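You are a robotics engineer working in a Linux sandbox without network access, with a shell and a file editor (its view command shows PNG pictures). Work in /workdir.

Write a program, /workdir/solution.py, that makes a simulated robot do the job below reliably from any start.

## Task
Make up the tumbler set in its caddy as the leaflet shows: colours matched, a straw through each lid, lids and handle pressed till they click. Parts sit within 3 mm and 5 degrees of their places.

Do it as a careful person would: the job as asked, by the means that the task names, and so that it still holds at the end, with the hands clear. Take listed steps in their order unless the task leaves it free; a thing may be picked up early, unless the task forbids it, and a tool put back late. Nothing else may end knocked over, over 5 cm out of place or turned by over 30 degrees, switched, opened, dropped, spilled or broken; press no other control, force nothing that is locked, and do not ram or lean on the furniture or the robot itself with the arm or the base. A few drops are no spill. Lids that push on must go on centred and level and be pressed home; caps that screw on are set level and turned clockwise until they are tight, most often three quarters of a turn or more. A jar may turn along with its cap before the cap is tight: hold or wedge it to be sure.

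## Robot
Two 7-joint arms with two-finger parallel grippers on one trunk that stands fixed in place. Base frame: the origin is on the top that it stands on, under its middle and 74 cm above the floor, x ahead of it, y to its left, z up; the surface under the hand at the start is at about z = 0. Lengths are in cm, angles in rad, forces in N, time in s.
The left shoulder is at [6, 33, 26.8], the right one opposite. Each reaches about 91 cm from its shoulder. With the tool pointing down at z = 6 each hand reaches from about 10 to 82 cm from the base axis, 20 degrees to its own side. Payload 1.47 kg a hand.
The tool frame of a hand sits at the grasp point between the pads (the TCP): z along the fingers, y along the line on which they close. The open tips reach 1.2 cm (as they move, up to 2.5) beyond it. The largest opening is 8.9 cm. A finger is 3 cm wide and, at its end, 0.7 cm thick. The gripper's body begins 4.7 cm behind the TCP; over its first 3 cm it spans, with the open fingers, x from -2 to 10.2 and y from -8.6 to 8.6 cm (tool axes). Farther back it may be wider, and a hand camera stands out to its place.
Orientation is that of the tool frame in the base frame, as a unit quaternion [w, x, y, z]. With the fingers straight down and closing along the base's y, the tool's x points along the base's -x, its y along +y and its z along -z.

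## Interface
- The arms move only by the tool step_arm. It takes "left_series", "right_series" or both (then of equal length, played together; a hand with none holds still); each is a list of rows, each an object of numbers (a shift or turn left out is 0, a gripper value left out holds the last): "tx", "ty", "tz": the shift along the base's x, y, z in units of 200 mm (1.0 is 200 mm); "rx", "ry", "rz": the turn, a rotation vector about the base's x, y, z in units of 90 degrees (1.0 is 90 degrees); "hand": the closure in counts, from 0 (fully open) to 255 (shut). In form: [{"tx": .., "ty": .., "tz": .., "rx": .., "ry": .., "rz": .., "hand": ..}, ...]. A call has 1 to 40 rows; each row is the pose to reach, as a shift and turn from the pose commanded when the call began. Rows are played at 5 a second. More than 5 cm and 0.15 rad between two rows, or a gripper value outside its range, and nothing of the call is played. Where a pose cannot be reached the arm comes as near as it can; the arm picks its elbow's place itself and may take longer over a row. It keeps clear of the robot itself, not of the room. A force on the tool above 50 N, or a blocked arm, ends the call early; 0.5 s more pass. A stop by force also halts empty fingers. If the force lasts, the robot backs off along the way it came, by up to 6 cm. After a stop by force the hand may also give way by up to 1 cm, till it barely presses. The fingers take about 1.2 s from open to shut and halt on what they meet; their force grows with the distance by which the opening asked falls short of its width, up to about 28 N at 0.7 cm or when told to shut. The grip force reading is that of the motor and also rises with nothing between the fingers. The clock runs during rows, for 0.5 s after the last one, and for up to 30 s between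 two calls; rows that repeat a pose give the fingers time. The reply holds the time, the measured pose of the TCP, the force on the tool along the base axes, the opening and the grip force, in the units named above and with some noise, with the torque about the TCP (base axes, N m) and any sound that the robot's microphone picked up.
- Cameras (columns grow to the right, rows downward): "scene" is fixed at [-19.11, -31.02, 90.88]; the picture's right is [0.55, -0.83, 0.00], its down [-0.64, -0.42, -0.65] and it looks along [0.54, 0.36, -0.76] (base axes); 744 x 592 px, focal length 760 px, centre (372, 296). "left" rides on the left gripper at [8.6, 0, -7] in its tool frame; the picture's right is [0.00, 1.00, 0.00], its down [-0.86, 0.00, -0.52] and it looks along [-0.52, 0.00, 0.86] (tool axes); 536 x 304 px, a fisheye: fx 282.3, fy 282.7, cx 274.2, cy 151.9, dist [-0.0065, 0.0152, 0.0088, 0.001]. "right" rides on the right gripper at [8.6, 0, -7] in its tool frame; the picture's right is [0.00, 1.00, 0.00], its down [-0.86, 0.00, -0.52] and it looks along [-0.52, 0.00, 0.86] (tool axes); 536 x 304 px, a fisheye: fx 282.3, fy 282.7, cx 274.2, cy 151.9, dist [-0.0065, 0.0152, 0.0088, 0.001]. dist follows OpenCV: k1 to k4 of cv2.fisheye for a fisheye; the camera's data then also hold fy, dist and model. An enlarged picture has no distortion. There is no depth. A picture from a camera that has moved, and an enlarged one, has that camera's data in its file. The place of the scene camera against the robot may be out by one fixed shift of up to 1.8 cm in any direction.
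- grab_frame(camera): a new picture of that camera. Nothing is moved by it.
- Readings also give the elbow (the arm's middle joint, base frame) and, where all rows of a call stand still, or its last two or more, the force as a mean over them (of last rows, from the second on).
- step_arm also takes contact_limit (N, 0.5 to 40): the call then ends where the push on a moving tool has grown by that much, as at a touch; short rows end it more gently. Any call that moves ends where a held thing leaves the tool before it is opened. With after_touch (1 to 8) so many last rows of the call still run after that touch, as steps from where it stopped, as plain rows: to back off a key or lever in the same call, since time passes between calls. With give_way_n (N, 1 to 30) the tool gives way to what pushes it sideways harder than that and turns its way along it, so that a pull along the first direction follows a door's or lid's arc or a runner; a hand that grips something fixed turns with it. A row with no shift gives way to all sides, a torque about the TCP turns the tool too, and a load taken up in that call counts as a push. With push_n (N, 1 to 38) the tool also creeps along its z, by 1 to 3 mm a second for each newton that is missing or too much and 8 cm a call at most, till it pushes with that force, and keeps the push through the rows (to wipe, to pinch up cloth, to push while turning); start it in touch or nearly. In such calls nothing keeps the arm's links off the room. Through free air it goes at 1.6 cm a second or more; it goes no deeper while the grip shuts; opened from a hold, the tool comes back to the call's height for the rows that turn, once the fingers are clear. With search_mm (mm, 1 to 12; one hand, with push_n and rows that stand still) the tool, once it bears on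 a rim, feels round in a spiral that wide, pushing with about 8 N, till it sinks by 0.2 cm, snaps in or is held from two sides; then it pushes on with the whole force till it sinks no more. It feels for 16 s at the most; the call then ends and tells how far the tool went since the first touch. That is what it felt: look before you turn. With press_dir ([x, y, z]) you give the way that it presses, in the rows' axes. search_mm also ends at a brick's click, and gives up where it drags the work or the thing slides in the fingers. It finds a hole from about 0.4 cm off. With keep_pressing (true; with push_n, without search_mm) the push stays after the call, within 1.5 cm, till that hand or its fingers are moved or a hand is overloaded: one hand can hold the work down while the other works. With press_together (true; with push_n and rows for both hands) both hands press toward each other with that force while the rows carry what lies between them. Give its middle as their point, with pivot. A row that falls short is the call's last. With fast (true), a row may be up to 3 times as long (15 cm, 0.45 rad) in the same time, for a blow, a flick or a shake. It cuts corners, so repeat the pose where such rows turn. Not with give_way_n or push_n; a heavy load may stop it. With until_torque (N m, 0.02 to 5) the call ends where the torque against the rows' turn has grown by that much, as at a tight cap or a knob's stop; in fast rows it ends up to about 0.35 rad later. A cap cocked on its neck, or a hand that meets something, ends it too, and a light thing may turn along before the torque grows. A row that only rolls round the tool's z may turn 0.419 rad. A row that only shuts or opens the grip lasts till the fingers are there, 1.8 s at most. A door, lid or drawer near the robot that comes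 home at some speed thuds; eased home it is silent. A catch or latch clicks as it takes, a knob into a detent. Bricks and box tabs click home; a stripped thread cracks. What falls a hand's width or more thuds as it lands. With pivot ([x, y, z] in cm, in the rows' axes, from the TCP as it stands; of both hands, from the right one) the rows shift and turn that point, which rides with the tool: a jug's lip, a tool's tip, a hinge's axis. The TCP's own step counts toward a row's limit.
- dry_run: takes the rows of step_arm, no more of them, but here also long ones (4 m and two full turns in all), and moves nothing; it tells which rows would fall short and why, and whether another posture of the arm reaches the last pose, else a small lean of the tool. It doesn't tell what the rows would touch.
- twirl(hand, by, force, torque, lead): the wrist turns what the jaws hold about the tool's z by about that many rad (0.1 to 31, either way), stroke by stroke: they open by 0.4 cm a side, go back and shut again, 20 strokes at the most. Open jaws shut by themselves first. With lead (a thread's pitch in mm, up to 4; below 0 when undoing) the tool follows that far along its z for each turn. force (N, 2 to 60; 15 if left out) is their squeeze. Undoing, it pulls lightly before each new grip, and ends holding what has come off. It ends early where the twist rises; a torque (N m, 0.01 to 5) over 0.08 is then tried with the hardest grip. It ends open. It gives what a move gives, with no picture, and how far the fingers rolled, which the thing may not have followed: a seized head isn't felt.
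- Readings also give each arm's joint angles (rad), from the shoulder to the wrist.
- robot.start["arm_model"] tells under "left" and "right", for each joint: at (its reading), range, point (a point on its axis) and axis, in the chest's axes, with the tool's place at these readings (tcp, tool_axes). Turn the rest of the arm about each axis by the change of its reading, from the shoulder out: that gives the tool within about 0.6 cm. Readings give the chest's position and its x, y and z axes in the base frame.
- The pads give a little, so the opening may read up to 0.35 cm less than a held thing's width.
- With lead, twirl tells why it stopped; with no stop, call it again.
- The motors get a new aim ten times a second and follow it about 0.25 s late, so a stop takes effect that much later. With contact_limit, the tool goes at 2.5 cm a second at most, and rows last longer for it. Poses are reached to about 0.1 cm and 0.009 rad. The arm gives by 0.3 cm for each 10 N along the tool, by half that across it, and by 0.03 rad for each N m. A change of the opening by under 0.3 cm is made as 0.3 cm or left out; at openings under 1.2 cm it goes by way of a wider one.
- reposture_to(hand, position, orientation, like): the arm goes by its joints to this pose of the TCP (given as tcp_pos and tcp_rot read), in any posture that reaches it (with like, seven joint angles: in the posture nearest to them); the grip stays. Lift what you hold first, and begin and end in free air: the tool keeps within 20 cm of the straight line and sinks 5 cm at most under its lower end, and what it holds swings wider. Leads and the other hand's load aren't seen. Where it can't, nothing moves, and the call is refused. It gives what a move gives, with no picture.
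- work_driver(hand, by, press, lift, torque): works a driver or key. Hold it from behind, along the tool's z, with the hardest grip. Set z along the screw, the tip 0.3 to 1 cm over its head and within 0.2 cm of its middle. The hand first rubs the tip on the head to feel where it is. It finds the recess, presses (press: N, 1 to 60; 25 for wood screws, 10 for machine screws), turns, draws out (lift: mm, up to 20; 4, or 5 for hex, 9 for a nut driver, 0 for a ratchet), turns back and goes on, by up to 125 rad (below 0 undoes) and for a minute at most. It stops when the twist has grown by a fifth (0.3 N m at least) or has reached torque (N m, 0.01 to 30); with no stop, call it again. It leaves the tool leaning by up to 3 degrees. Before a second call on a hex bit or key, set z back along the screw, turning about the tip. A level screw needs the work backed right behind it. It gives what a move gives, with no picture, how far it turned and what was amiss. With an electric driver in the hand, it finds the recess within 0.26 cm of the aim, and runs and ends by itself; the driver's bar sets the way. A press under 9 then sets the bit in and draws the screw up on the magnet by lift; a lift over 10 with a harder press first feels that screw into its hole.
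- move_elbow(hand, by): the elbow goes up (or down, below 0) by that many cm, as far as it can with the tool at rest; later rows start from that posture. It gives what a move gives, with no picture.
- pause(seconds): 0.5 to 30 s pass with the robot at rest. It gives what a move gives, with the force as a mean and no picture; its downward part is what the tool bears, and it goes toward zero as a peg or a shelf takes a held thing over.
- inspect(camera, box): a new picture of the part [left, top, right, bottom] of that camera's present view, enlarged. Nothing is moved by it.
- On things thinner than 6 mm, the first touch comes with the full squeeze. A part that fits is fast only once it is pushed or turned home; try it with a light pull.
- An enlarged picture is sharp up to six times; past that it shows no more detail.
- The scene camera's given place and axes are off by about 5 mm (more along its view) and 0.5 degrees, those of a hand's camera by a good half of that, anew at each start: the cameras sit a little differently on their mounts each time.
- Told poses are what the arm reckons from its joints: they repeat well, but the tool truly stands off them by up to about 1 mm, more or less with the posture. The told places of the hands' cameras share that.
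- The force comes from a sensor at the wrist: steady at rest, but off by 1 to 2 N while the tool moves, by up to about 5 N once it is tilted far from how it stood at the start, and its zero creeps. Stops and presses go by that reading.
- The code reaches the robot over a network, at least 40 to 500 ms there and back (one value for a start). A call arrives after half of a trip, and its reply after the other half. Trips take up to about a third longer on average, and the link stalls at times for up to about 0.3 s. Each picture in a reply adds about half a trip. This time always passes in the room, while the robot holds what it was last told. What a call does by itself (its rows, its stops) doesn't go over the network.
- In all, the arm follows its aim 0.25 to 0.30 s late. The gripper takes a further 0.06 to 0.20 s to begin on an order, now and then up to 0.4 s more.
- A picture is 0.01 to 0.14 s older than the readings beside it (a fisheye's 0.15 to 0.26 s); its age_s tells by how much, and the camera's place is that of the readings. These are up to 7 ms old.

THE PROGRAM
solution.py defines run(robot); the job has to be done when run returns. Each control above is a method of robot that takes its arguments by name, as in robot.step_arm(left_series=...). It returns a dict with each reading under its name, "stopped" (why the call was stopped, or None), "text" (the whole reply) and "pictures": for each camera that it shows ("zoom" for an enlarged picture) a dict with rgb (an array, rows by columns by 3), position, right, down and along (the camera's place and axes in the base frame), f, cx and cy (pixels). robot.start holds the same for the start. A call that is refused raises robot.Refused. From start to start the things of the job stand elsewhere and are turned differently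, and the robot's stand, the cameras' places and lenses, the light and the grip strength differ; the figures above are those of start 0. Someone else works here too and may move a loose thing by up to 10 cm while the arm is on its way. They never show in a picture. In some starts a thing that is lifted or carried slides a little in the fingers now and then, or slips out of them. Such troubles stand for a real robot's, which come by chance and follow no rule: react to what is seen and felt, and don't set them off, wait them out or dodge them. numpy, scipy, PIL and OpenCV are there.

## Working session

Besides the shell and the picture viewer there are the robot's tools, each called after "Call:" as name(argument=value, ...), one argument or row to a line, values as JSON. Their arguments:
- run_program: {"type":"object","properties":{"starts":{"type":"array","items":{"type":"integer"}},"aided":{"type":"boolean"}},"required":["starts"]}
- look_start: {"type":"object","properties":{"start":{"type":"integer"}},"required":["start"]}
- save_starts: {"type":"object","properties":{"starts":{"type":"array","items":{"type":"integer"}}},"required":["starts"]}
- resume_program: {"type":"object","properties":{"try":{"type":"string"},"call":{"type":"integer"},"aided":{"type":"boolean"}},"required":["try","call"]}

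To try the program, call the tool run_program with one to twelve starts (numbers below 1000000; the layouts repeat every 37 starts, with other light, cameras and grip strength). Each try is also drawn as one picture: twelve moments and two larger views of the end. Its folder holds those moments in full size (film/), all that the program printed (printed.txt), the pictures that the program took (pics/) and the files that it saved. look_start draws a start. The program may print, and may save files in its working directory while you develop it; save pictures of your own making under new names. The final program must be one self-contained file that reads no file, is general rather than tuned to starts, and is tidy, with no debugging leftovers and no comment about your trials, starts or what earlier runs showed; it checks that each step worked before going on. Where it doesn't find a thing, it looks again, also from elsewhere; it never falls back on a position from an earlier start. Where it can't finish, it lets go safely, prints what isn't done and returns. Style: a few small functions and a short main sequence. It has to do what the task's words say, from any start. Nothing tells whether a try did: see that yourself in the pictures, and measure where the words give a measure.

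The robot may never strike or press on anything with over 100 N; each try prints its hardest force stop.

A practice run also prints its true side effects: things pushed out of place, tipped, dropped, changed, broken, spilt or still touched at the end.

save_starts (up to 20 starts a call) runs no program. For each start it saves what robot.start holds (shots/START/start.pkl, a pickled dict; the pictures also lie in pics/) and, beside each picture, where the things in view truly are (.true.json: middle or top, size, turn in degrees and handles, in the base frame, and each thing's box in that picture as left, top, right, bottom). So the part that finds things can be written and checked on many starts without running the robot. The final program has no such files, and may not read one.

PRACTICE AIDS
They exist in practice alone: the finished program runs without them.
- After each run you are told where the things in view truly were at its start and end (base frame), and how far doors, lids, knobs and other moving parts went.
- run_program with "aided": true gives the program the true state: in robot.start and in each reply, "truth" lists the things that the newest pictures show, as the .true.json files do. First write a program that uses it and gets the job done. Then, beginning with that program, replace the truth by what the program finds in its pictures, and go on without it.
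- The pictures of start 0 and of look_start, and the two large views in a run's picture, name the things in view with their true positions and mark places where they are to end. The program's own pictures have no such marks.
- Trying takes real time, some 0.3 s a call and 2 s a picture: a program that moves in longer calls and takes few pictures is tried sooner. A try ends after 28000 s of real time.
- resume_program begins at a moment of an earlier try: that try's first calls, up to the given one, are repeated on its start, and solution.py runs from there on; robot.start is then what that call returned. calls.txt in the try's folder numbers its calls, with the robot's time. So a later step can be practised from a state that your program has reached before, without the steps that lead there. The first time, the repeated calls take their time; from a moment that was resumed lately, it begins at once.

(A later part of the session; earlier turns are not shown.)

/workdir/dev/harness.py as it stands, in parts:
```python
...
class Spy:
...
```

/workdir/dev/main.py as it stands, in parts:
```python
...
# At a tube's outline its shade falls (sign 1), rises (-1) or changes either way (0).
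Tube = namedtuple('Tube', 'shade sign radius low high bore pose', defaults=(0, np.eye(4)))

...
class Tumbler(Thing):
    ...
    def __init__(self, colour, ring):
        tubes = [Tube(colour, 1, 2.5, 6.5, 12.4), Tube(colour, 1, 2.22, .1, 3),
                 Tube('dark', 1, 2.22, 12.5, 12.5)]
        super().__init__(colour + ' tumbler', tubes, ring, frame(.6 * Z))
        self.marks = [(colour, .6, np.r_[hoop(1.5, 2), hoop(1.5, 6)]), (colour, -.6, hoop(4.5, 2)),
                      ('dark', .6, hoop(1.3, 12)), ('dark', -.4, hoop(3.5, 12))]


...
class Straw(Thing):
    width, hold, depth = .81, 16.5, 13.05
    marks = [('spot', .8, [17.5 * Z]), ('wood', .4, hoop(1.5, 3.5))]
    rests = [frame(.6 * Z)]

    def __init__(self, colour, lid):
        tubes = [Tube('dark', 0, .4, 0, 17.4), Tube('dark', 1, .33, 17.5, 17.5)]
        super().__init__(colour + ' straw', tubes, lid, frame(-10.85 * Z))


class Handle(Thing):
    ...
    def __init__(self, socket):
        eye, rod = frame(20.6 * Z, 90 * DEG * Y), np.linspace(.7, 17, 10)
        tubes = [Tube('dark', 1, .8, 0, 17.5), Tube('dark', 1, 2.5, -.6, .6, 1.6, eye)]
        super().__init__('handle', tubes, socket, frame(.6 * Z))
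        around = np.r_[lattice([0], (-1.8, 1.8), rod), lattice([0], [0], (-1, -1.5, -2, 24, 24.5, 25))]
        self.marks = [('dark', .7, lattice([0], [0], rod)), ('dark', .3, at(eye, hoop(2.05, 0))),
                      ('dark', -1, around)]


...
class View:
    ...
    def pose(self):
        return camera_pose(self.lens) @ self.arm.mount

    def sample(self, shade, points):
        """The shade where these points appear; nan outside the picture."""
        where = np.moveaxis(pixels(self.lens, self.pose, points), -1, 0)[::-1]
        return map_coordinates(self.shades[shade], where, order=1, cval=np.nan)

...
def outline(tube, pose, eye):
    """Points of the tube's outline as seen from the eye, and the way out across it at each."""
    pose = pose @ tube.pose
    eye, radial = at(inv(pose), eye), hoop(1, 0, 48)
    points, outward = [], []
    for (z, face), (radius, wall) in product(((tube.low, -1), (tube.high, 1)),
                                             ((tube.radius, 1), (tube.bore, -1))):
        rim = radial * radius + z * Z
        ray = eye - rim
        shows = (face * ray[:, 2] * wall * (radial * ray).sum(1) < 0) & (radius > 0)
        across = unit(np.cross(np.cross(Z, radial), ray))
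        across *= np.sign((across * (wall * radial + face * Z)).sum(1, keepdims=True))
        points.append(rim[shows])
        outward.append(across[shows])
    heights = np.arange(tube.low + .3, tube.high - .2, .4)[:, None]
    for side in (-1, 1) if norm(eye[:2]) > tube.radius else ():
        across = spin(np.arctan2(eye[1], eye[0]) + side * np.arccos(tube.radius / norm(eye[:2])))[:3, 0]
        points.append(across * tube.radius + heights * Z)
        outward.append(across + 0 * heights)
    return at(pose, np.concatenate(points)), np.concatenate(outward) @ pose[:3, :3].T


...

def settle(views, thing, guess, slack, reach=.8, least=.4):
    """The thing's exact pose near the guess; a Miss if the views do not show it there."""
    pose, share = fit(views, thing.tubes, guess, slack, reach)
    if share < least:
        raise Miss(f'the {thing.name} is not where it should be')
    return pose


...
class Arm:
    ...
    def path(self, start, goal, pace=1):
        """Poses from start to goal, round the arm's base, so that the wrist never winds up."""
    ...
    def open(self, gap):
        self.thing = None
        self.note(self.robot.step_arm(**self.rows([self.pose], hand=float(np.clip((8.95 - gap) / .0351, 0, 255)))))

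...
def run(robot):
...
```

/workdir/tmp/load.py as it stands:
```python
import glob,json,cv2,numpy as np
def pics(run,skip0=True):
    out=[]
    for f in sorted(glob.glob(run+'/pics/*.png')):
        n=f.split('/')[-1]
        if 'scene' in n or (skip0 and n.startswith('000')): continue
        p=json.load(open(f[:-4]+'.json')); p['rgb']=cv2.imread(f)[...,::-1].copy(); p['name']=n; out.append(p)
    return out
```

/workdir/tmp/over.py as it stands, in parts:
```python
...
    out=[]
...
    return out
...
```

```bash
        self.wood = np.argwhere(filled[SHADES.index('wood'), ..., 3:4] > .7) * CELL + CORNER + 3.5 * Z
        taken = [(self.caddy.pose[:2, 3], 9)]
        for part in self.parts:
            if not part.seated and all(arm.thing is not part for arm in self.arms):
                part.pose = detect(filled, part, taken if part is not self.handle else ())
                if part.pose is not None:
                    taken.append((part.pose[:2, 3], 3))
        if not self.handle.seated and self.handle.pose is not None:
            near = sorted(views, key=lambda view: norm(view.pose[:3, 3] - at(self.handle.pose, 20 * Z)))[:5]
            fits = [fit(near, self.handle.tubes, self.handle.pose @ spin(roll * DEG), FREE, 1) for roll in (0, 45, 90, 135)]
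            self.handle.pose = max(fits, key=lambda found: found[1])[0]

    def locate_caddy(self, views, reach, mount_slack=(0,) * 6):
        """Fits the caddy with all that is seated in it."""
        self.follow()
        tubes = [tube._replace(pose=inv(self.caddy.pose) @ thing.pose @ tube.pose) for thing in self.things
                 if thing.seated or thing is self.caddy for tube in thing.tubes]
        self.caddy.pose, share = fit(views, tubes, self.caddy.pose, TURNING, reach, mount_slack)
        self.follow()
        return share

    def follow(self):
        for thing in self.things:
            if thing.seated:
                thing.pose = thing.seat

    def calibrate(self, arm):
        """Finds how the arm's camera sits on its hand, from views all round the caddy."""
        centre, views = self.caddy.pose[:3, 3], []
        azimuth = arm.polar(self.caddy.pose)[1]
        for roll, height, angle in ((130, 30, 20), (45, 38, 15), (-45, 30, 28), (-130, 36, 20)):
            poses = [arm.aimed(pointing(height * Z, azimuth + roll * DEG * arm.sign, lean), centre, angle * DEG) for lean in LEANS]
            for pose in poses:
                if arm.strain(pose) < np.inf and self.use(arm).can(pose):
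                    arm.travel(pose)
                    views.append(arm.look(at(self.caddy.pose, self.caddy.skin)))
                    break
        if len(views) < 2 or self.locate_caddy(views, 1, (.3, .3, .3, .006, .006, .006)) < .4:
            arm.mount = np.eye(4)
            raise Miss('the caddy is not where it should be')

    # ---- choosing how to stand

    def crowding(self, pose, gap, thing):
        """0 where the hand has room, more the nearer it comes to anything but the thing."""
        tops = np.concatenate([FIXTURES, self.wood] + [at(other.pose, other.skin) for other in self.things
                                                       if other is not thing and other.pose is not None])
        tops = tops[norm(tops[:, :2] - pose[:2, 3], axis=1) < 20]
        centres, radii = at(pose, hand(gap)[:, :3]), hand(gap)[:, 3]
        offsets = centres[:, None] - tops
        offsets[..., 2] = offsets[..., 2].clip(0)
        room = (norm(offsets, axis=2) - radii[:, None]).min(initial=9)
        # The leaflet and the boxes stand somewhere behind the parts.
        backdrop = np.minimum(max(44, pose[0, 3] + 4) + centres[:, 2] / 1.9, max(52, pose[0, 3] + 5))
        behind = np.maximum(backdrop - centres[:, 0], centres[:, 2] - 19) - radii
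        return 2 * max(0, 2 - room) ** 2 + .5 * max(0, 1 - behind.min()) ** 2

    def ranked(self, options, gap, thing, grasp=None):
        """The options (cost, arm, pose) that are in reach, from above too, the best first."""
        costs = [cost + arm.strain(pose) + arm.strain(arm.clear(pose, thing, inv(pose) @ thing.pose if grasp is None else grasp))
                 for cost, arm, pose in options]
        costs = [cost + self.crowding(pose, gap, thing) if cost < np.inf else cost for cost, (*_, pose) in zip(costs, options)]
        return [options[i][1:] for i in np.argsort(costs) if costs[i] < np.inf]

    def grips(self, thing):
        """Options for taking the thing as it rests."""
        axis = thing.pose[:3, 2]
        if axis[2] > .9:
            ways = [(0, at(thing.pose, thing.hold * Z), heading) for heading in HEADINGS]
        else:
            ways = [(.1 * abs(spot - 12), at(thing.pose, spot * Z) + Z, np.arctan2(axis[1], axis[0]) + flip)
                    for spot in (6, 8, 10, 12) for flip in (0, np.pi)]
        for arm, lean, (cost, place, heading) in product(self.arms, LEANS, ways):
            floor = .25 + tip(self.width(thing)) * np.cos(lean) + 1.5 * abs(np.sin(lean))
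            yield cost + 3 * abs(lean), arm, pointing(np.r_[place[:2], max(place[2], floor)], heading, lean)

    def width(self, thing):
        return thing.width if thing.pose[2, 2] > .9 else 1.6

    def puts(self, arm, thing, grasp):
        """Poses of the arm that seat the thing held thus."""
        options = [(0, arm, thing.seat @ spin(turn) @ inv(grasp)) for turn in thing.turns]
        return [pose for _, pose in self.ranked(options, thing.width + 1.6, thing, grasp)]

    def meetings(self, giver, thing, grasp):
        """Poses (giver, taker) in which the other arm can take the thing by its top."""
        taker, found = self.other(giver), []
        for turn in thing.turns:
            grips = inv(grasp), pointing(thing.hold * Z, turn + 90 * DEG)
            ways = [grip[:3, 2] for grip in grips]
            level = Rotation.align_vectors([-Z, giver.sign * Y], [ways[0] + ways[1], ways[1] - ways[0]])[0]
            pose = frame(MEETING, level.as_rotvec()) @ frame(-(grips[0] + grips[1])[:3, 3] / 2)
            give, take = (pose @ grip for grip in grips)
            balls = hand(4)
            apart = norm(at(give, balls[:, :3])[:, None] - at(take, balls[:, :3]), axis=2) - balls[:, 3:] - balls[:, 3]
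            cost = giver.strain(give) + taker.strain(take)
            if cost < np.inf and apart.min() > 1.5 and self.puts(taker, thing, inv(grips[1])):
                found.append((cost, give, take))
        return [poses for _, *poses in sorted(found, key=lambda option: option[0])]

    # ---- the steps

    def pick(self, thing):
        upright, width = thing.pose[2, 2] > .9, self.width(thing)
        for arm, pose in self.ranked(list(self.grips(thing)), width + 2.4, thing):
            grasp = inv(pose) @ thing.pose
            onward = (self.puts if upright else self.meetings)(arm, thing, grasp)
            if onward and self.use(arm).can(arm.clear(pose), pose):
                break
        else:
            raise Miss(f'the {thing.name} is out of reach')
        arm.open(width + 2.4)
        arm.travel(above(pose, 9))
        arm.creep(above(pose, 9))
        view = arm.look(at(thing.pose, thing.skin))
        seen = settle([view], thing, thing.pose, STANDING if upright else (.5, .5, .5, .02, .02, .1))
        pose = frame(at(seen, grasp[:3, :3].T @ -grasp[:3, 3] * Z) - at(thing.pose, grasp[:3, :3].T @ -grasp[:3, 3] * Z)) @ pose
        thing.pose = seen
        arm.creep(pose)
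        arm.seize(thing, thing.pose, width)
        thing.pose = None
        arm.go(above(pose, 2))
        arm.rise()
        arm.regard()
        return arm

    def hand_over(self, giver):
        """Passes a thing that was lying to the other hand, which takes it by its top."""
        taker, thing = self.other(giver), giver.thing
        for give, take in self.meetings(giver, thing, giver.grasp):
            if giver.can(give):
                break
        else:
            raise Miss(f'the {thing.name} cannot be passed on')
        giver.travel(give)
        taker.open(thing.width + 3)
        taker.travel(take @ frame(-14 * Z))
        taker.go(take @ frame(-7 * Z))
        pose = giver.pose @ giver.grasp
        seen = settle([taker.look(at(pose, thing.skin))], thing, pose, (.3, .3, .3, .02, .02, .1), least=.25)
        take = seen @ inv(give @ giver.grasp) @ take
        taker.creep(take)
        taker.seize(thing, seen, thing.width)
        giver.open(5)
        giver.go(giver.pose @ frame(-8 * Z))
        giver.park()
        taker.regard()
        return taker

    def place(self, arm):
        thing, host = arm.thing, arm.thing.host
        mouth = at(thing.seat, thing.depth * Z)
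        for pose in self.puts(arm, thing, arm.grasp):
            outlook = arm.aimed(arm.clear(pose), mouth, 9 * DEG)
            if self.use(arm).can(outlook, arm.clear(pose), pose):
                break
        else:
            raise Miss(f'the place of the {thing.name} is out of reach')
        turn = inv(thing.seat) @ pose @ arm.grasp
        arm.travel(outlook)
        if thing is self.handle:
            self.locate_caddy([arm.look(at(self.caddy.pose, self.caddy.skin))], .8)
        host.pose = settle([arm.look(at(host.pose, host.skin))], host, host.pose, STANDING)
        arm.regard()
        goal = thing.seat @ turn @ inv(arm.grasp)
        arm.go(arm.clear(goal))
        arm.creep(above(goal, thing.depth + 2))
        touched = arm.touch(above(goal, -1))
        if not touched or arm.pose[2, 3] > goal[2, 3] + .8:
            raise Miss(f'the {thing.name} did not go into its place')
        thing.clicked = arm.clicked
        arm.open(arm.width + 1.6)
        arm.go(above(goal, 9))
        thing.pose = settle([arm.look(at(thing.seat, thing.skin))], thing, thing.seat, STANDING, least=.3)
        thing.seated = True

    def put(self, thing):
        arm = next((arm for arm in self.arms if arm.thing is thing), None)
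        if arm is None:
            if thing.pose is None:
                raise Miss(f'the {thing.name} is not to be seen')
            arm = self.pick(thing)
        if arm.grasp[2, 2] > -.8:
            arm = self.hand_over(arm)
        arm.clicked = False
        self.place(arm)

    def press(self, thing):
        """Presses the thing home with the fingertips, a little harder each time till it clicks."""
        if thing.clicked:
            return
        top = at(thing.pose, (thing.press_height + tip(thing.press_gap)) * Z)
        yaw = np.arctan2(thing.pose[1, 0], thing.pose[0, 0])
        options = [(0, arm, pointing(top, yaw + turn)) for arm in self.arms for turn in thing.turns]
        for arm, pose in self.ranked(options, thing.press_gap, thing):
            if self.use(arm).can(arm.clear(above(pose, 9)), pose):
                break
        else:
            raise Miss(f'the {thing.name} is out of reach')
        arm.travel(above(pose, 9))
        arm.open(thing.press_gap + 3)
        seen = settle([arm.look(at(thing.pose, thing.skin))], thing, thing.pose, STANDING, least=.3)
        pose, thing.pose = frame((seen - thing.pose)[:3, 3]) @ pose, seen
        arm.open(thing.press_gap)
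        arm.creep(above(pose, 2))
        arm.clicked, unloaded = False, arm.force[2]
        if not arm.touch(above(pose, -.8)):
            raise Miss(f'the {thing.name} is not where it should be')
        spot = arm.pose
        for _ in range(16):
            if arm.clicked or arm.force[2] - unloaded > 42:
                break
            arm.play([above(spot, arm.pose[2, 3] - spot[2, 3] - .22)])
        thing.clicked = arm.clicked
        arm.go(above(arm.pose, 3))
        if not thing.clicked:
            raise Miss(f'the {thing.name} did not click')

    def attempt(self, step, *things, tries=4):
        """Does a step; after a miss it backs off, looks over the table and tries again."""
        for again in range(tries):
            try:
                if again:
                    self.survey()
                step(*things)
                return True
            except (Miss, self.arms[0].robot.Refused) as miss:
                print('Trouble:', miss)
                for arm in self.arms:
                    if not arm.thing:
                        arm.open(min(arm.gap + 2, 8.9))
        return False


def run(robot):
    job = Job(robot)
    if job.attempt(job.survey):
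        for part in job.parts:
            if not job.attempt(job.put, part) or part.clicks and not job.attempt(job.press, part):
                break
    for arm in job.arms:
        arm.park()
    missing = [part.name for part in job.parts if not part.seated or part.clicks and not part.clicked]
    print('Not done: ' + ', '.join(missing) if missing else 'The set is made up.')
E
cat > dev/harness.py <<'E'
"""Development wrapper: logs fits, draws overlays, compares with the truth when aided."""
import sys, os, pickle, traceback, time, importlib
sys.path.insert(0,'/workdir/dev')
import numpy as np, cv2
import main as M
np.set_printoptions(precision=2,suppress=True,linewidth=170)
S=dict(n=0,t=0,truth=[],job=None,fits=[])
class Spy:
    def __init__(s,robot): s._r=robot; s.start=robot.start; s.Refused=robot.Refused; s.calls=0
    def __getattr__(s,name):
        f=getattr(s._r,name)
        def g(**k):
            r=f(**k); s.calls+=1; S['calls']=s.calls
            S['t']=r.get('time_s',S['t'])
            if r.get('truth'): S['truth']=r['truth']
            if name=='dry_run' and 'every row' not in r['text']: log('dry',r['text'][:150].replace('\n',' '))
            for l in r['text'].split('\n'):
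                if l.startswith('heard'): log(l)
            if r.get('stopped') and 'as was asked' not in r['stopped']: log('STOP',r['stopped'][:160])
            return r
        return g
def log(*a): print('%4d %5.0f'%(S.get('calls',0),S['t']),*a)
fit0=M.fit
def fit(views,tubes,pose,slack,reach,*a,**k):
    P,q=fit0(views,tubes,pose,slack,reach,*a,**k)
    who=[f.function for f in __import__('inspect').stack()[1:4] if f.function not in('settle','<listcomp>','wrap')][0]
    d=M.inv(pose)@P; S['n']+=1
    log('  fit#%d %s q%.2f shift %s turn %s -> %s'%(S['n'],who,q,d[:3,3],M.turn_of(d)/M.DEG,P[:3,3]))
    if len(views)<=4:
        S['fits'].append(dict(n=S['n'],who=who,pics=[(v.lens,v.arm.tint,v.arm.mount) for v in views],tubes=[tuple(t) for t in tubes],pose=pose,slack=slack,reach=reach,out=P,q=q))
    return P,q
M.fit=fit
def wrapped(cls,name,after=None):
    f=getattr(cls,name)
    def wrap(self,*a,**k):
        if cls is M.Job: S['job']=self; log(name,*[getattr(x,'name',getattr(x,'side','')) for x in a])
        r=f(self,*a,**k)
        if after: after(self,*a,r=r)
        return r
    setattr(cls,name,wrap)
def show(job,*a,r=None):
    for p in job.parts:
        if p.pose is None or not p.seated: log('   ',p.name,None if p.pose is None else (p.pose[:3,3],p.pose[:3,2]))
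def arm_state(tag):
    def f(arm,*a,r=None):
        v=arm.polar(arm.pose); log('   ',tag,arm.side,r,arm.pose[:3,3],'roll %.0f'%(v[3]/M.DEG),'tilt',v[4:]/M.DEG,'gap',arm.gap,'F',arm.force)
    return f
wrapped(M.Job,'survey',show)
wrapped(M.Job,'calibrate',lambda j,arm,r=None:log('    mount',arm.mount[:3,3],M.turn_of(arm.mount)/M.DEG))
for n in('pick','hand_over','place'): wrapped(M.Job,n)
wrapped(M.Job,'press')
wrapped(M.Arm,'touch',arm_state('touch')); wrapped(M.Arm,'seize',arm_state('seize'))
def run(robot):
    t0=time.time()
    try: M.run(Spy(robot))
    except Exception: traceback.print_exc(file=sys.stdout)
    pickle.dump(S['fits'],open('fits.pkl','wb')); print('real %.0f s'%(time.time()-t0))
E
cat > solution.py <<'E'
import sys
sys.path.insert(0,'/workdir/dev')
from harness import run
E
cat > tmp/over.py <<'E'
import sys,pickle,cv2,numpy as np
sys.path.insert(0,'/workdir/dev'); import main as M
class A: pass
def views(f):
    out=[]
    for lens,tint,mount in f['pics']:
        a=A(); a.tint=tint; a.mount=mount; out.append(M.View(a,lens))
    return out
def draw(f,P=None,size=400,tubes=None):
    P=f['out'] if P is None else P; ims=[]
    for v in views(f):
        im=v.lens['rgb'][...,::-1].copy(); k=size/im.shape[0]; im=cv2.resize(im,None,fx=k,fy=k,interpolation=cv2.INTER_AREA if k<1 else cv2.INTER_CUBIC)
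        for t in tubes or f['tubes']:
            p,o,off,c=M.edges(v,M.Tube(*t),P,.2)
            for u,good in zip(M.pixels(v.lens,v.pose,p),(c>.5)&(abs(off)<.08)): cv2.circle(im,(int((u[0]+.5)*k),int((u[1]+.5)*k)),1,(0,255,255) if good else (0,0,255),-1)
        if im.shape[1]>size: x=(im.shape[1]-size)//2; im=im[:,x:x+size].copy()
        cv2.putText(im,'%d %s %.2f'%(f['n'],f['who'],f['q']),(5,15),0,.5,(255,255,0),1); ims.append(im)
    return ims
def sheet(ims,w=4):
    while len(ims)%w: ims.append(ims[0]*0)
    cv2.imwrite('/workdir/tmp/a.png',np.vstack([np.hstack(ims[i:i+w]) for i in range(0,len(ims),w)]))
if __name__=='__main__':
    F=pickle.load(open(sys.argv[1]+'/fits.pkl','rb')); want=[int(a) for a in sys.argv[2:]]
    ims=[im for f in F if not want or f['n'] in want for im in draw(f,size=400 if want else 250)]
    sheet(ims,4 if want else 7)
E
cat > tmp/t2.py <<'E'
import sys,time; sys.path[:0]=['tmp','dev']
from load import *; from truth import truth
from main import *
np.set_printoptions(precision=2,suppress=True,linewidth=150)
class Cam: mount=np.eye(4)
for run in sorted(glob.glob('runs/009*')):
    i=int(run.split('start')[1]); T=truth(i); t0=time.time()
    V=[]
    for p in pics(run): c=Cam(); c.tint=table_tint(p); V.append(View(c,p))
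    F=fuse(V); taken=[]; out=[]
    for k in range(4):
        P=detect(F,Straw('a',None),taken)
        if P is None: out.append(None); continue
        taken.append((P[:2,3],3)); c=np.rint((P[:2,3]-CORNER[:2])/.5).astype(int)
        out.append('e%.1f s%.2f w%.2f'%(min([norm(np.array(t['centre'])[:2]-P[:2,3]) for t in T if t['name']=='steel straw']),F[5,c[0],c[1],17],F[3,c[0]+2,c[1],3]))
    print(i,out,(F[3,...,3]>.7).sum()/4,time.time()-t0)
E
python tmp/t2.py
```

```text
1 ['e0.2 s0.73 w0.75', 'e0.3 s0.55 w0.82', 'e0.1 s0.54 w0.79', 'e40.7 s0.85 w0.00'] 96.0 3.0657591819763184
2 ['e0.1 s0.89 w0.96', 'e0.1 s0.85 w0.96', 'e0.1 s0.80 w0.96', 'e4.3 s0.88 w0.00'] 133.25 2.8753910064697266
20 ['e0.2 s0.68 w0.83', 'e0.3 s0.43 w0.79', 'e0.2 s0.38 w0.96', 'e6.7 s0.79 w0.00'] 130.5 2.7755630016326904
23 ['e0.2 s0.83 w0.96', 'e0.2 s0.77 w0.95', 'e0.1 s0.63 w0.96', 'e54.2 s0.84 w0.00'] 138.0 3.1811611652374268
27 ['e0.2 s0.84 w0.97', 'e0.3 s0.76 w0.96', 'e0.3 s0.73 w0.97', 'e5.8 s0.90 w0.00'] 130.75 2.9200329780578613
32 ['e0.4 s0.59 w0.96', 'e0.4 s0.53 w0.97', 'e0.3 s0.50 w0.97', 'e33.7 s0.88 w0.00'] 136.75 3.0690691471099854
34 ['e0.8 s0.58 w0.78', 'e0.7 s0.58 w0.75', 'e4.0 s0.88 w0.00', 'e10.5 s0.91 w0.00'] 126.25 2.911280870437622
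7 ['e0.3 s0.91 w0.94', 'e0.3 s0.90 w0.96', 'e0.6 s0.90 w0.96', 'e3.5 s0.90 w0.46'] 117.75 2.9296329021453857
```

```bash
cd /workdir; sed -i "s/marks = \[('spot', .8, \[17.5 \* Z\]), ('wood', .4, hoop(1.5, 3.5))\]/marks = [('spot', .5, [17.5 * Z]), ('wood', .4, hoop(1.5, 3.5))]/" dev/main.py; python tmp/t2.py
```

```text
1 ['e0.2 s0.73 w0.75', 'e0.3 s0.55 w0.82', 'e0.1 s0.54 w0.79', None] 96.0 3.283702850341797
2 ['e0.1 s0.89 w0.96', 'e0.1 s0.85 w0.96', 'e0.1 s0.80 w0.96', 'e4.3 s0.88 w0.00'] 133.25 3.1668763160705566
20 ['e0.2 s0.68 w0.83', 'e0.3 s0.43 w0.79', 'e0.2 s0.38 w0.96', None] 130.5 3.206331729888916
23 ['e0.2 s0.83 w0.96', 'e0.2 s0.77 w0.95', 'e0.1 s0.63 w0.96', None] 138.0 3.341616630554199
27 ['e0.2 s0.84 w0.97', 'e0.3 s0.73 w0.97', 'e0.3 s0.76 w0.96', 'e5.8 s0.90 w0.00'] 130.75 3.5616040229797363
32 ['e0.4 s0.59 w0.96', 'e0.4 s0.53 w0.97', 'e0.3 s0.50 w0.97', None] 136.75 3.0686402320861816
34 ['e0.8 s0.58 w0.78', 'e0.7 s0.58 w0.75', 'e0.1 s0.44 w0.95', 'e3.5 s0.81 w0.00'] 126.25 3.123049259185791
7 ['e0.3 s0.90 w0.96', 'e0.3 s0.91 w0.94', 'e0.6 s0.90 w0.96', 'e3.5 s0.90 w0.46'] 117.75 3.0131618976593018
```

Call:
run_program(
  starts=[13],
  aided=true,
)

```text
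start 13: the program ran to its end; ended at 539 s after 253 calls; force stops 0; side effects: none; picture: runs/010_start13/film.png
truly, at the start (base frame, cm): tumbler caddy middle [32.9, 11.3, 2.0], turned -3.0 degrees; straw tumbler middle [44.3, 26.8, 6.3], turned 114.0 degrees; steel straw middle [32.9, -12.5, 9.4], turned -87.0 degrees; straw tumbler middle [44.3, 35.5, 6.3], turned 96.0 degrees; steel straw middle [33.2, -17.5, 9.4], turned -87.0 degrees; straw tumbler middle [33.2, 45.5, 6.3], turned -25.0 degrees; steel straw middle [33.5, -22.4, 9.4], turned -87.0 degrees; straw lid middle [43.9, -10.7, 1.1], turned -66.0 degrees; straw lid middle [25.6, 30.0, 1.1], turned -100.0 degrees; straw lid middle [13.2, 17.8, 1.1], turned 68.0 degrees; caddy handle middle [14.2, -7.1, 0.8], turned -13.0 degrees; straw block middle [33.4, -20.0, 2.3], turned -87.0 degrees; tumbler leaflet middle [63.4, 2.4, 13.3], turned -89.0 degrees; tumbler box middle [60.9, 42.3, 9.5], turned -90.0 degrees; tumbler box middle [70.0, 42.3, 9.5], turned -93.0 degrees
truly, at the end (base frame, cm): tumbler caddy middle [32.9, 11.3, 2.0], turned -3.0 degrees; straw tumbler middle [27.6, 8.7, 6.9], turned 111.0 degrees; steel straw middle [32.9, -12.5, 9.4], turned -87.0 degrees; straw tumbler middle [33.1, 17.0, 6.9], turned 125.0 degrees; steel straw middle [33.2, -17.5, 9.4], turned -87.0 degrees; straw tumbler middle [33.2, 45.5, 6.3], turned -25.0 degrees; steel straw middle [33.5, -22.4, 9.4], turned -87.0 degrees; straw lid middle [43.9, -10.7, 1.1], turned -66.0 degrees; straw lid middle [25.6, 30.0, 1.1], turned -100.0 degrees; straw lid middle [13.2, 17.8, 1.1], turned 68.0 degrees; caddy handle middle [14.2, -7.1, 0.8], turned -13.0 degrees
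   0.3  -36.62] -> [16.76  3.94  0.54]
 206   433   fit#34 survey q0.41 shift [-0.23 -0.26  0.09] turn [  1.18  -0.2  -63.1 ] -> [16.75  3.96  0.54]
 206   433   fit#35 survey q0.41 shift [-0.36 -0.03  0.09] turn [-0.45 -0.78 33.01] -> [16.75  3.96  0.52]
 206   433     blue tumbler (array([33. , 45.5,  0. ]), array([0., 0., 1.]))
 206   433     pink lid (array([25.5, 30. ,  0. ]), array([0., 0., 1.]))
 206   433     green lid (array([ 44., -11.,   0.]), array([0., 0., 1.]))
 206   433     blue lid (array([13., 18.,  0.]), array([0., 0., 1.]))
 206   433     pink straw (array([ 33.5, -22.5,   0.6]), array([0., 0., 1.]))
 206   433     green straw (array([ 33.5, -17.5,   0.6]), array([0., 0., 1.]))
 206   433     blue straw (array([ 33. , -12.5,   0.6]), array([0., 0., 1.]))
 206   433     handle (array([16.75,  3.96,  0.54]), array([-0.22, -0.98, -0.01]))
 206   433 pick blue tumbler
 212   450   fit#36 pick q0.35 shift [0.15 0.01 0.  ] turn [0. 0. 0.] -> [33.15 45.51  0.  ]
Trouble: the blue tumbler is not where it should be
 214   453 survey
 242   513   fit#37 locate_caddy q0.22 shift [-0.31  0.16  0.  ] turn [0.   0.   2.73] -> [32.8  11.21  0.  ]
 242   513   fit#38 survey q0.40 shift [ 0.24 -0.21  0.09] turn [ 0.9   0.67 10.99] -> [16.77  3.95  0.56]
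 242   513   fit#39 survey q0.39 shift [ 0.03 -0.33  0.09] turn [  1.08   0.16 -30.71] -> [16.77  3.95  0.55]
 242   513   fit#40 survey q0.39 shift [-0.21 -0.23  0.08] turn [  1.39  -0.22 -57.27] -> [16.78  3.97  0.57]
 242   513   fit#41 survey q0.39 shift [-0.35 -0.04  0.08] turn [-0.54 -0.71 34.26] -> [16.77  3.97  0.52]
 242   513     blue tumbler (array([33. , 45.5,  0. ]), array([0., 0., 1.]))
 242   513     pink lid (array([25.5, 30. ,  0. ]), array([0., 0., 1.]))
 242   513     green lid (array([ 44., -11.,   0.]), array([0., 0., 1.]))
 242   513     blue lid (array([13., 18.,  0.]), array([0., 0., 1.]))
 242   513     pink straw (array([ 33.5, -22.5,   0.6]), array([0., 0., 1.]))
 242   513     green straw (array([ 33. , -12.5,   0.6]), array([0., 0., 1.]))
 242   513     blue straw (array([ 33. , -17.5,   0.6]), array([0., 0., 1.]))
 242   513     handle (array([16.77,  3.95,  0.56]), array([-0.22, -0.97, -0.01]))
 242   513 pick blue tumbler
 248   530   fit#42 pick q0.36 shift [0.14 0.02 0.  ] turn [0. 0. 0.] -> [33.14 45.52  0.  ]
Trouble: the blue tumbler is not where it should be
Not done: blue tumbler, pink lid, green lid, blue lid, pink straw, green straw, blue straw, handle
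real 404 s
```

```bash
cd /workdir; grep -v '(array' runs/010_start13/printed.txt | head -70; python tmp/over.py runs/010_start13
```

```text
   0     0 survey
  30    65   fit#1 locate_caddy q0.24 shift [0.17 0.25 0.  ] turn [0.   0.   2.86] -> [32.76 11.2   0.  ]
  30    65 calibrate right
  43    88   fit#2 locate_caddy q0.91 shift [-0.08 -0.22  0.  ] turn [ 0.    0.   -0.09] -> [32.98 11.11  0.  ]
  43    88     mount [-0.35  0.13 -0.54] [ 0.42  0.15 -0.05]
  43    88 calibrate left
  57   115   fit#3 locate_caddy q0.91 shift [0.13 0.16 0.  ] turn [ 0.   0.  -0.1] -> [32.83 11.25  0.  ]
  57   115     mount [ 0.01 -0.08  0.18] [ 0.03 -0.16 -0.07]
  57   115   fit#4 survey q0.33 shift [ 0.2  -0.18  0.1 ] turn [0.79 0.53 6.25] -> [16.8   3.94  0.6 ]
  57   115   fit#5 survey q0.34 shift [ 0.02 -0.28  0.1 ] turn [  0.91   0.05 -32.68] -> [16.8   3.94  0.59]
  57   115   fit#6 survey q0.32 shift [-0.19 -0.2   0.1 ] turn [ 0.38 -1.05 55.77] -> [16.79  3.94  0.6 ]
  57   115   fit#7 survey q0.35 shift [-0.32 -0.04  0.09] turn [-0.5  -0.44 25.24] -> [16.79  3.95  0.54]
  57   115 pick pink tumbler
  58   115 dry left hand would fall short: row 7, 8, 9, 10 (row 7: the arm would meet the robot's body; short by 1.0 cm and 1.326 rad; another posture of the arm rea
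  63   131   fit#8 pick q0.46 shift [-0.16  0.02  0.  ] turn [0. 0. 0.] -> [44.34 35.52  0.  ]
  65   138     seize left None [44.32 35.57 11.01] roll -64 tilt [-0.14 -0.21 -0.  ] gap 4.91 F [-0.4 -0.3  0.2]
  68   141   fit#9 regard q0.68 shift [ 0.04 -0.05 -0.11] turn [-0.09  0.29 -0.  ] -> [44.4  35.49 30.02]
  68   141 place left
  71   144   fit#10 place q0.84 shift [ 0.   -0.06  0.  ] turn [ 0.  0. -0.] -> [33.23 17.04  0.  ]
  72   144   fit#11 regard q0.64 shift [ 0.08 -0.02 -0.01] turn [-0.25  0.04 -0.  ] -> [30.7  18.81 29.79]
  75   156     touch left True [33.09 17.09 11.63] roll -3 tilt [-0.14  0.08  0.  ] gap 4.91 F [-0.4  0.   0.5]
  78   159   fit#12 place q0.46 shift [0.03 0.14 0.  ] turn [ 0.  0. -0.] -> [33.09 17.08  0.6 ]
  78   159 pick green tumbler
  84   169   fit#13 pick q0.39 shift [ 0.29 -0.13  0.  ] turn [0. 0. 0.] -> [44.29 26.87  0.  ]
Trouble: the green tumbler is not where it should be
  86   172 survey
 113   229   fit#14 locate_caddy q0.30 shift [-0.29  0.16  0.  ] turn [ 0.    0.   -0.21] -> [32.82 11.22  0.  ]
 113   229   fit#15 survey q0.40 shift [ 0.11 -0.22  0.09] turn [0.83 1.11 5.67] -> [16.77  3.95  0.69]
 113   229   fit#16 survey q0.40 shift [-0.07 -0.23  0.1 ] turn [  1.3    0.65 -33.54] -> [16.77  3.95  0.69]
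 113   229   fit#17 survey q0.35 shift [-0.23 -0.13  0.09] turn [ 0.79 -1.12 39.7 ] -> [16.76  3.96  0.67]
 113   229   fit#18 survey q0.39 shift [-0.25  0.05  0.09] turn [-0.36 -1.03 33.41] -> [16.77  3.96  0.66]
 113   229 pick green tumbler
 119   249   fit#19 pick q0.43 shift [ 0.26 -0.13  0.  ] turn [0. 0. 0.] -> [44.26 26.87  0.  ]
 121   256     seize left None [44.32 26.84 11.02] roll -51 tilt [-0.14 -0.21  0.  ] gap 4.91 F [-0.2 -0.3  0.3]
 124   260   fit#20 regard q0.63 shift [ 0.1  -0.05 -0.09] turn [-0.09  0.35  0.  ] -> [44.29 26.81 29.96]
 124   260 place left
 127   263   fit#21 place q0.83 shift [ 0.02 -0.01  0.  ] turn [0. 0. 0.] -> [27.62  8.61  0.  ]
 128   263   fit#22 regard q0.65 shift [0.02 0.07 0.05] turn [-0.09 -0.12  0.  ] -> [26.33 11.38 29.79]
 131   274     touch left True [27.62  8.66 11.6 ] roll -15 tilt [-0.1  -0.06 -0.  ] gap 4.91 F [0.1 0.4 0.9]
 134   277   fit#23 place q0.45 shift [-0.02 -0.12  0.  ] turn [0. 0. 0.] -> [27.58  8.72  0.6 ]
 134   277 pick blue tumbler
 140   290   fit#24 pick q0.38 shift [0.14 0.   0.  ] turn [0. 0. 0.] -> [33.14 45.5   0.  ]
Trouble: the blue tumbler is not where it should be
 142   292 survey
 170   353   fit#25 locate_caddy q0.23 shift [-0.31  0.19  0.  ] turn [ 0.    0.   -0.37] -> [32.8 11.2  0. ]
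 170   353   fit#26 survey q0.41 shift [ 0.25 -0.24  0.1 ] turn [0.81 0.68 4.52] -> [16.74  3.95  0.55]
 170   353   fit#27 survey q0.41 shift [ 0.   -0.34  0.1 ] turn [  1.17   0.35 -32.78] -> [16.75  3.95  0.56]
 170   353   fit#28 survey q0.39 shift [-0.25 -0.25  0.09] turn [ 0.38 -1.01 58.89] -> [16.73  3.96  0.55]
 170   353   fit#29 survey q0.40 shift [-0.37 -0.02  0.1 ] turn [-0.44 -0.76 35.13] -> [16.74  3.96  0.52]
 170   353 pick blue tumbler
 176   370   fit#30 pick q0.35 shift [0.15 0.   0.  ] turn [0. 0. 0.] -> [33.15 45.5   0.  ]
Trouble: the blue tumbler is not where it should be
 178   373 survey
 206   433   fit#31 locate_caddy q0.23 shift [-0.29  0.2   0.  ] turn [ 0.    0.   -0.32] -> [32.79 11.22  0.  ]
 206   433   fit#32 survey q0.40 shift [ 0.23 -0.22  0.1 ] turn [0.83 0.85 2.2 ] -> [16.76  3.94  0.57]
 206   433   fit#33 survey q0.39 shift [ 0.03 -0.34  0.11] turn [  1.11   0.3  -36.62] -> [16.76  3.94  0.54]
 206   433   fit#34 survey q0.41 shift [-0.23 -0.26  0.09] turn [  1.18  -0.2  -63.1 ] -> [16.75  3.96  0.54]
 206   433   fit#35 survey q0.41 shift [-0.36 -0.03  0.09] turn [-0.45 -0.78 33.01] -> [16.75  3.96  0.52]
 206   433 pick blue tumbler
 212   450   fit#36 pick q0.35 shift [0.15 0.01 0.  ] turn [0. 0. 0.] -> [33.15 45.51  0.  ]
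Trouble: the blue tumbler is not where it should be
 214   453 survey
 242   513   fit#37 locate_caddy q0.22 shift [-0.31  0.16  0.  ] turn [0.   0.   2.73] -> [32.8  11.21  0.  ]
 242   513   fit#38 survey q0.40 shift [ 0.24 -0.21  0.09] turn [ 0.9   0.67 10.99] -> [16.77  3.95  0.56]
 242   513   fit#39 survey q0.39 shift [ 0.03 -0.33  0.09] turn [  1.08   0.16 -30.71] -> [16.77  3.95  0.55]
 242   513   fit#40 survey q0.39 shift [-0.21 -0.23  0.08] turn [  1.39  -0.22 -57.27] -> [16.78  3.97  0.57]
 242   513   fit#41 survey q0.39 shift [-0.35 -0.04  0.08] turn [-0.54 -0.71 34.26] -> [16.77  3.97  0.52]
 242   513 pick blue tumbler
 248   530   fit#42 pick q0.36 shift [0.14 0.02 0.  ] turn [0. 0. 0.] -> [33.14 45.52  0.  ]
Trouble: the blue tumbler is not where it should be
```

View /workdir/tmp/a.png

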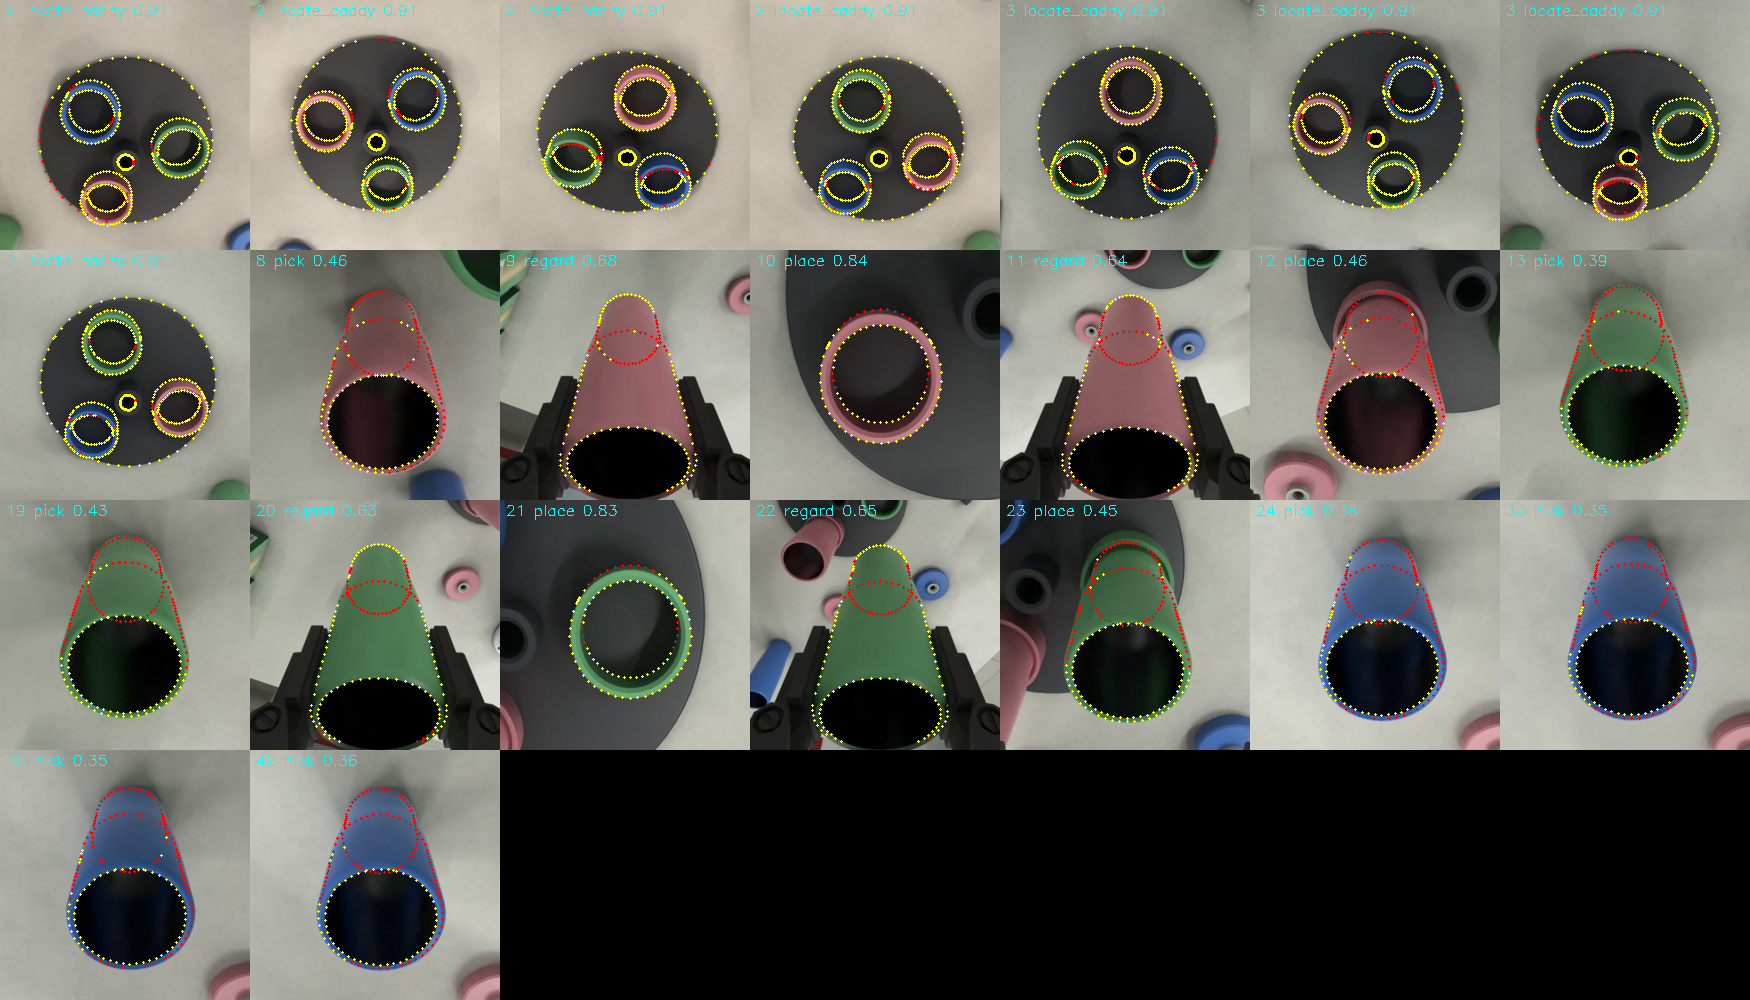

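```bash
cd /workdir; cat > tmp/t3.py <<'E'
import sys; sys.path[:0]=['tmp','dev']
from over import *
np.set_printoptions(precision=2,suppress=True,linewidth=220)
F=pickle.load(open('runs/010_start13/fits.pkl','rb'))
for n in (8,24,20):
    f=[f for f in F if f['n']==n][0]; v=views(f)[0]; print(n,v.lens['f'])
    t0=M.Tube(*f['tubes'][0])
    for z in (.3,1,2,3,4,5,6,7,8,10,12):
        t=t0._replace(low=z-.3,high=z+.25,radius=2.4)
        p,o=M.outline(t,f['out'],v.pose[:3,3]); p,o=p[-2:],o[-2:]
        s=np.linspace(-.4,.4,41); pr=v.sample(t.shade,p[:,None]+o[:,None]*s[:,None])
        g=-M.gaussian_filter1d(pr,1.5,axis=1,order=1)
        print(z,2.4+s[g.argmax(1)],g.max(1)*100, pr[0,::3] if z in(2,10) else '')
im=F[[f['n'] for f in F].index(24)]['pics'][0][0]['rgb']
cv2.imwrite('tmp/a.png',cv2.resize(im[...,::-1],None,fx=2,fy=2))
E
python tmp/t3.py
```

```text
8 885.0
0.3 [2.42 2.34] [6.56 6.43] 
1 [2.42 2.32] [7.23 6.52] 
2 [2.4  2.32] [7.59 7.86] [0.52 0.53 0.57 0.57 0.56 0.56 0.52 0.28 0.09 0.09 0.07 0.09 0.1  0.06]
3 [2.48 2.4 ] [6.9  7.25] 
4 [2.56 2.48] [7.19 5.3 ] 
5 [2.64 2.56] [7.5  8.22] 
6 [2.64 2.58] [8.67 7.62] 
7 [2.64 2.56] [9.38 8.27] 
8 [2.64 2.58] [12.19  9.3 ] 
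10 [2.64 2.58] [15.87 10.32] [1.18 1.2  1.22 1.24 1.2  1.15 1.13 1.09 1.07 0.99 0.8  0.25 0.03 0.01]
12 [2.62 2.56] [22.22 11.3 ] 
24 884.3
0.3 [2.4 2.3] [3.36 3.42] 
1 [2.42 2.32] [3.81 4.17] 
2 [2.4  2.32] [4.5  5.07] [0.44 0.42 0.4  0.39 0.38 0.35 0.28 0.14 0.04 0.03 0.02 0.01 0.02 0.02]
3 [2.46 2.4 ] [4.39 4.83] 
4 [2.54 2.48] [4.34 5.16] 
5 [2.6  2.56] [4.11 5.35] 
6 [2.64 2.58] [4.31 6.13] 
7 [2.64 2.58] [5.27 7.08] 
8 [2.64 2.58] [5.47 7.78] 
10 [2.62 2.58] [ 6.65 10.13] [0.69 0.63 0.59 0.57 0.53 0.51 0.5  0.46 0.41 0.37 0.29 0.05 0.   0.  ]
12 [2.62 2.58] [10.9  14.89] 
20 512.0
0.3 [2.34 2.28] [5.87 4.41] 
1 [2.34 2.3 ] [6.4  4.46] 
2 [2.34 2.3 ] [7.41 5.25] [0.63 0.6  0.57 0.53 0.47 0.35 0.09 0.   0.   0.   0.   0.   0.   0.  ]
3 [2.34 2.32] [8.22 6.35] 
4 [2.42 2.42] [8.93 6.19] 
5 [2.5 2.5] [8.98 7.05] 
6 [2.56 2.56] [8.54 8.35] 
7 [2.56 2.56] [9.89 9.03] 
8 [2.54 2.56] [8.97 7.98] 
10 [2.48 2.48] [8.48 6.49] [0.86 0.84 0.83 0.81 0.8  0.78 0.75 0.7  0.43 0.22 0.18 0.16 0.1  0.01]
12 [2.48 2.48] [7.11 3.77] 
```

View /workdir/tmp/a.png

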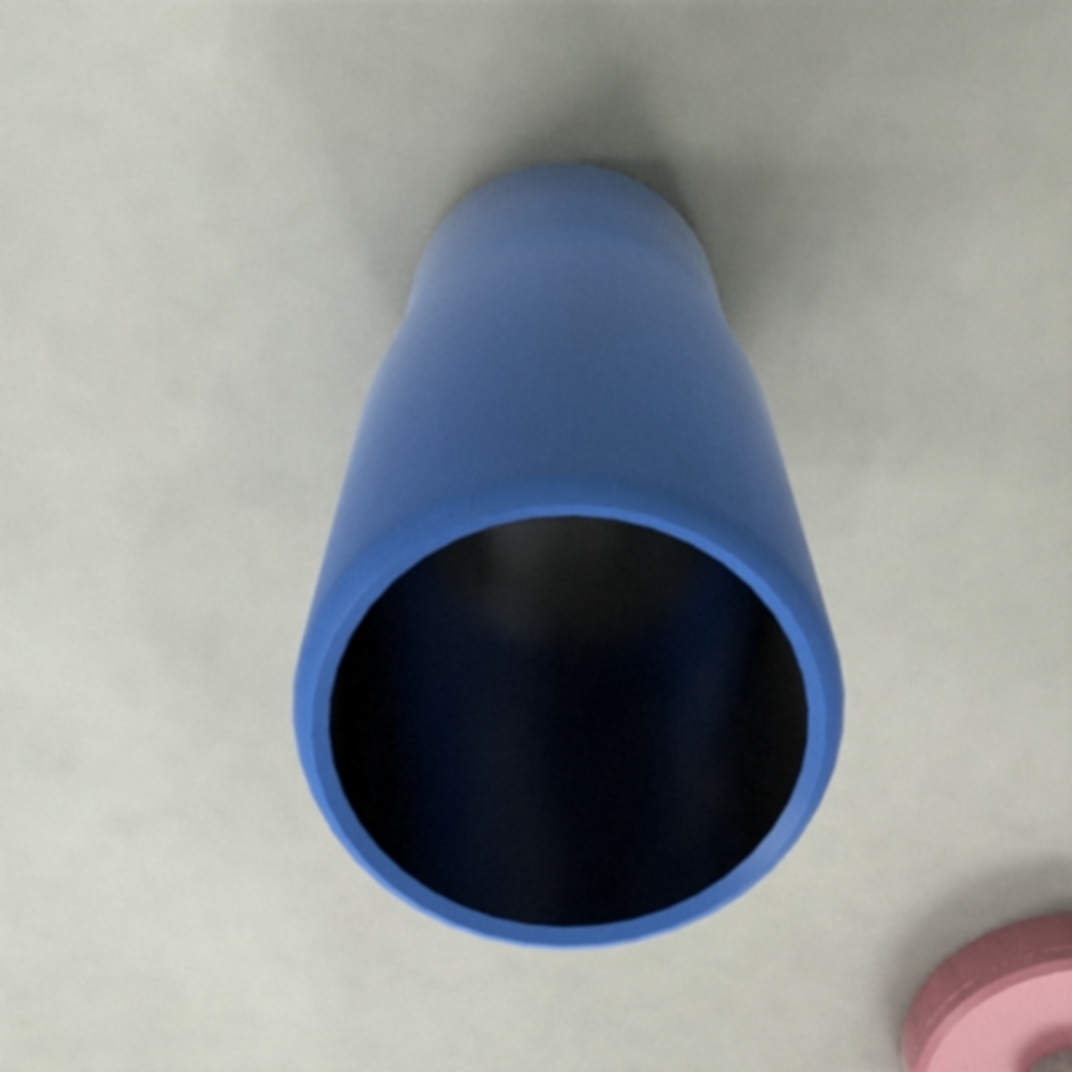

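```bash
cd /workdir; python - <<'E'
s=open('dev/main.py').read()
s=s.replace("""Tube = namedtuple('Tube', 'shade sign radius low high bore pose', defaults=(0, np.eye(4)))""",
"""Tube = namedtuple('Tube', 'shade sign radius low high bore pose ends', defaults=(0, np.eye(4), (-1, 1)))""")
s=s.replace("""[Tube(colour, 1, 2.5, 6.5, 12.4), Tube(colour, 1, 2.22, .1, 3),""","""[Tube(colour, 1, 2.58, 5.2, 12.2, ends=[1]), Tube(colour, 1, 2.34, .15, 2.5, ends=[-1]),""")
s=s.replace("Tube('dark', 1, .8, 0, 17.5)","Tube('dark', 1, .8, 0, 17.5, ends=[-1])")
s=s.replace("Tube('dark', 0, .4, 0, 17.4)","Tube('dark', 0, .4, 0, 17.4, ends=[-1])")
s=s.replace("""    for (z, face), (radius, wall) in product(((tube.low, -1), (tube.high, 1)),
                                             ((tube.radius, 1), (tube.bore, -1))):
        rim = radial * radius + z * Z
""","""    for face, (radius, wall) in product(tube.ends, ((tube.radius, 1), (tube.bore, -1))):
        rim = radial * radius + (tube.high if face > 0 else tube.low) * Z
""")
s=s.replace("least=.4","least=.25").replace("least=.3","least=.2").replace("tries=4","tries=2")
open('dev/main.py','w').write(s)
s=open('dev/harness.py').read()
s=s.replace("""    for p in job.parts:
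        if p.pose is None or not p.seated: log('   ',p.name,None if p.pose is None else (p.pose[:3,3],p.pose[:3,2]))""",
"""    log('   ',' '.join('%s:%s'%(p.name[0]+p.name.split()[-1][0],None if p.pose is None else '(%.1f,%.1f%s)'%(*p.pose[:2,3],'' if p.pose[2,2]>.99 else ' ax%s'%p.pose[:3,2])) for p in job.parts if not p.seated))""")
s=s.replace("""def run(robot):
    t0=time.time()
    try: M.run(Spy(robot))
    except Exception: traceback.print_exc(file=sys.stdout)
""","""def run(robot):
    t0=time.time(); out=sys.stdout; sys.stdout=open('log.txt','w',buffering=1)
    try: M.run(Spy(robot))
    except Exception: traceback.print_exc(file=sys.stdout)
    sys.stdout.close(); sys.stdout=out
    print(''.join(l for l in open('log.txt') if not l[:4].strip().isdigit() or 'STOP' in l or 'thud' in l),end='')
""")
open('dev/harness.py','w').write(s)
E
```

```text
(no output)
```

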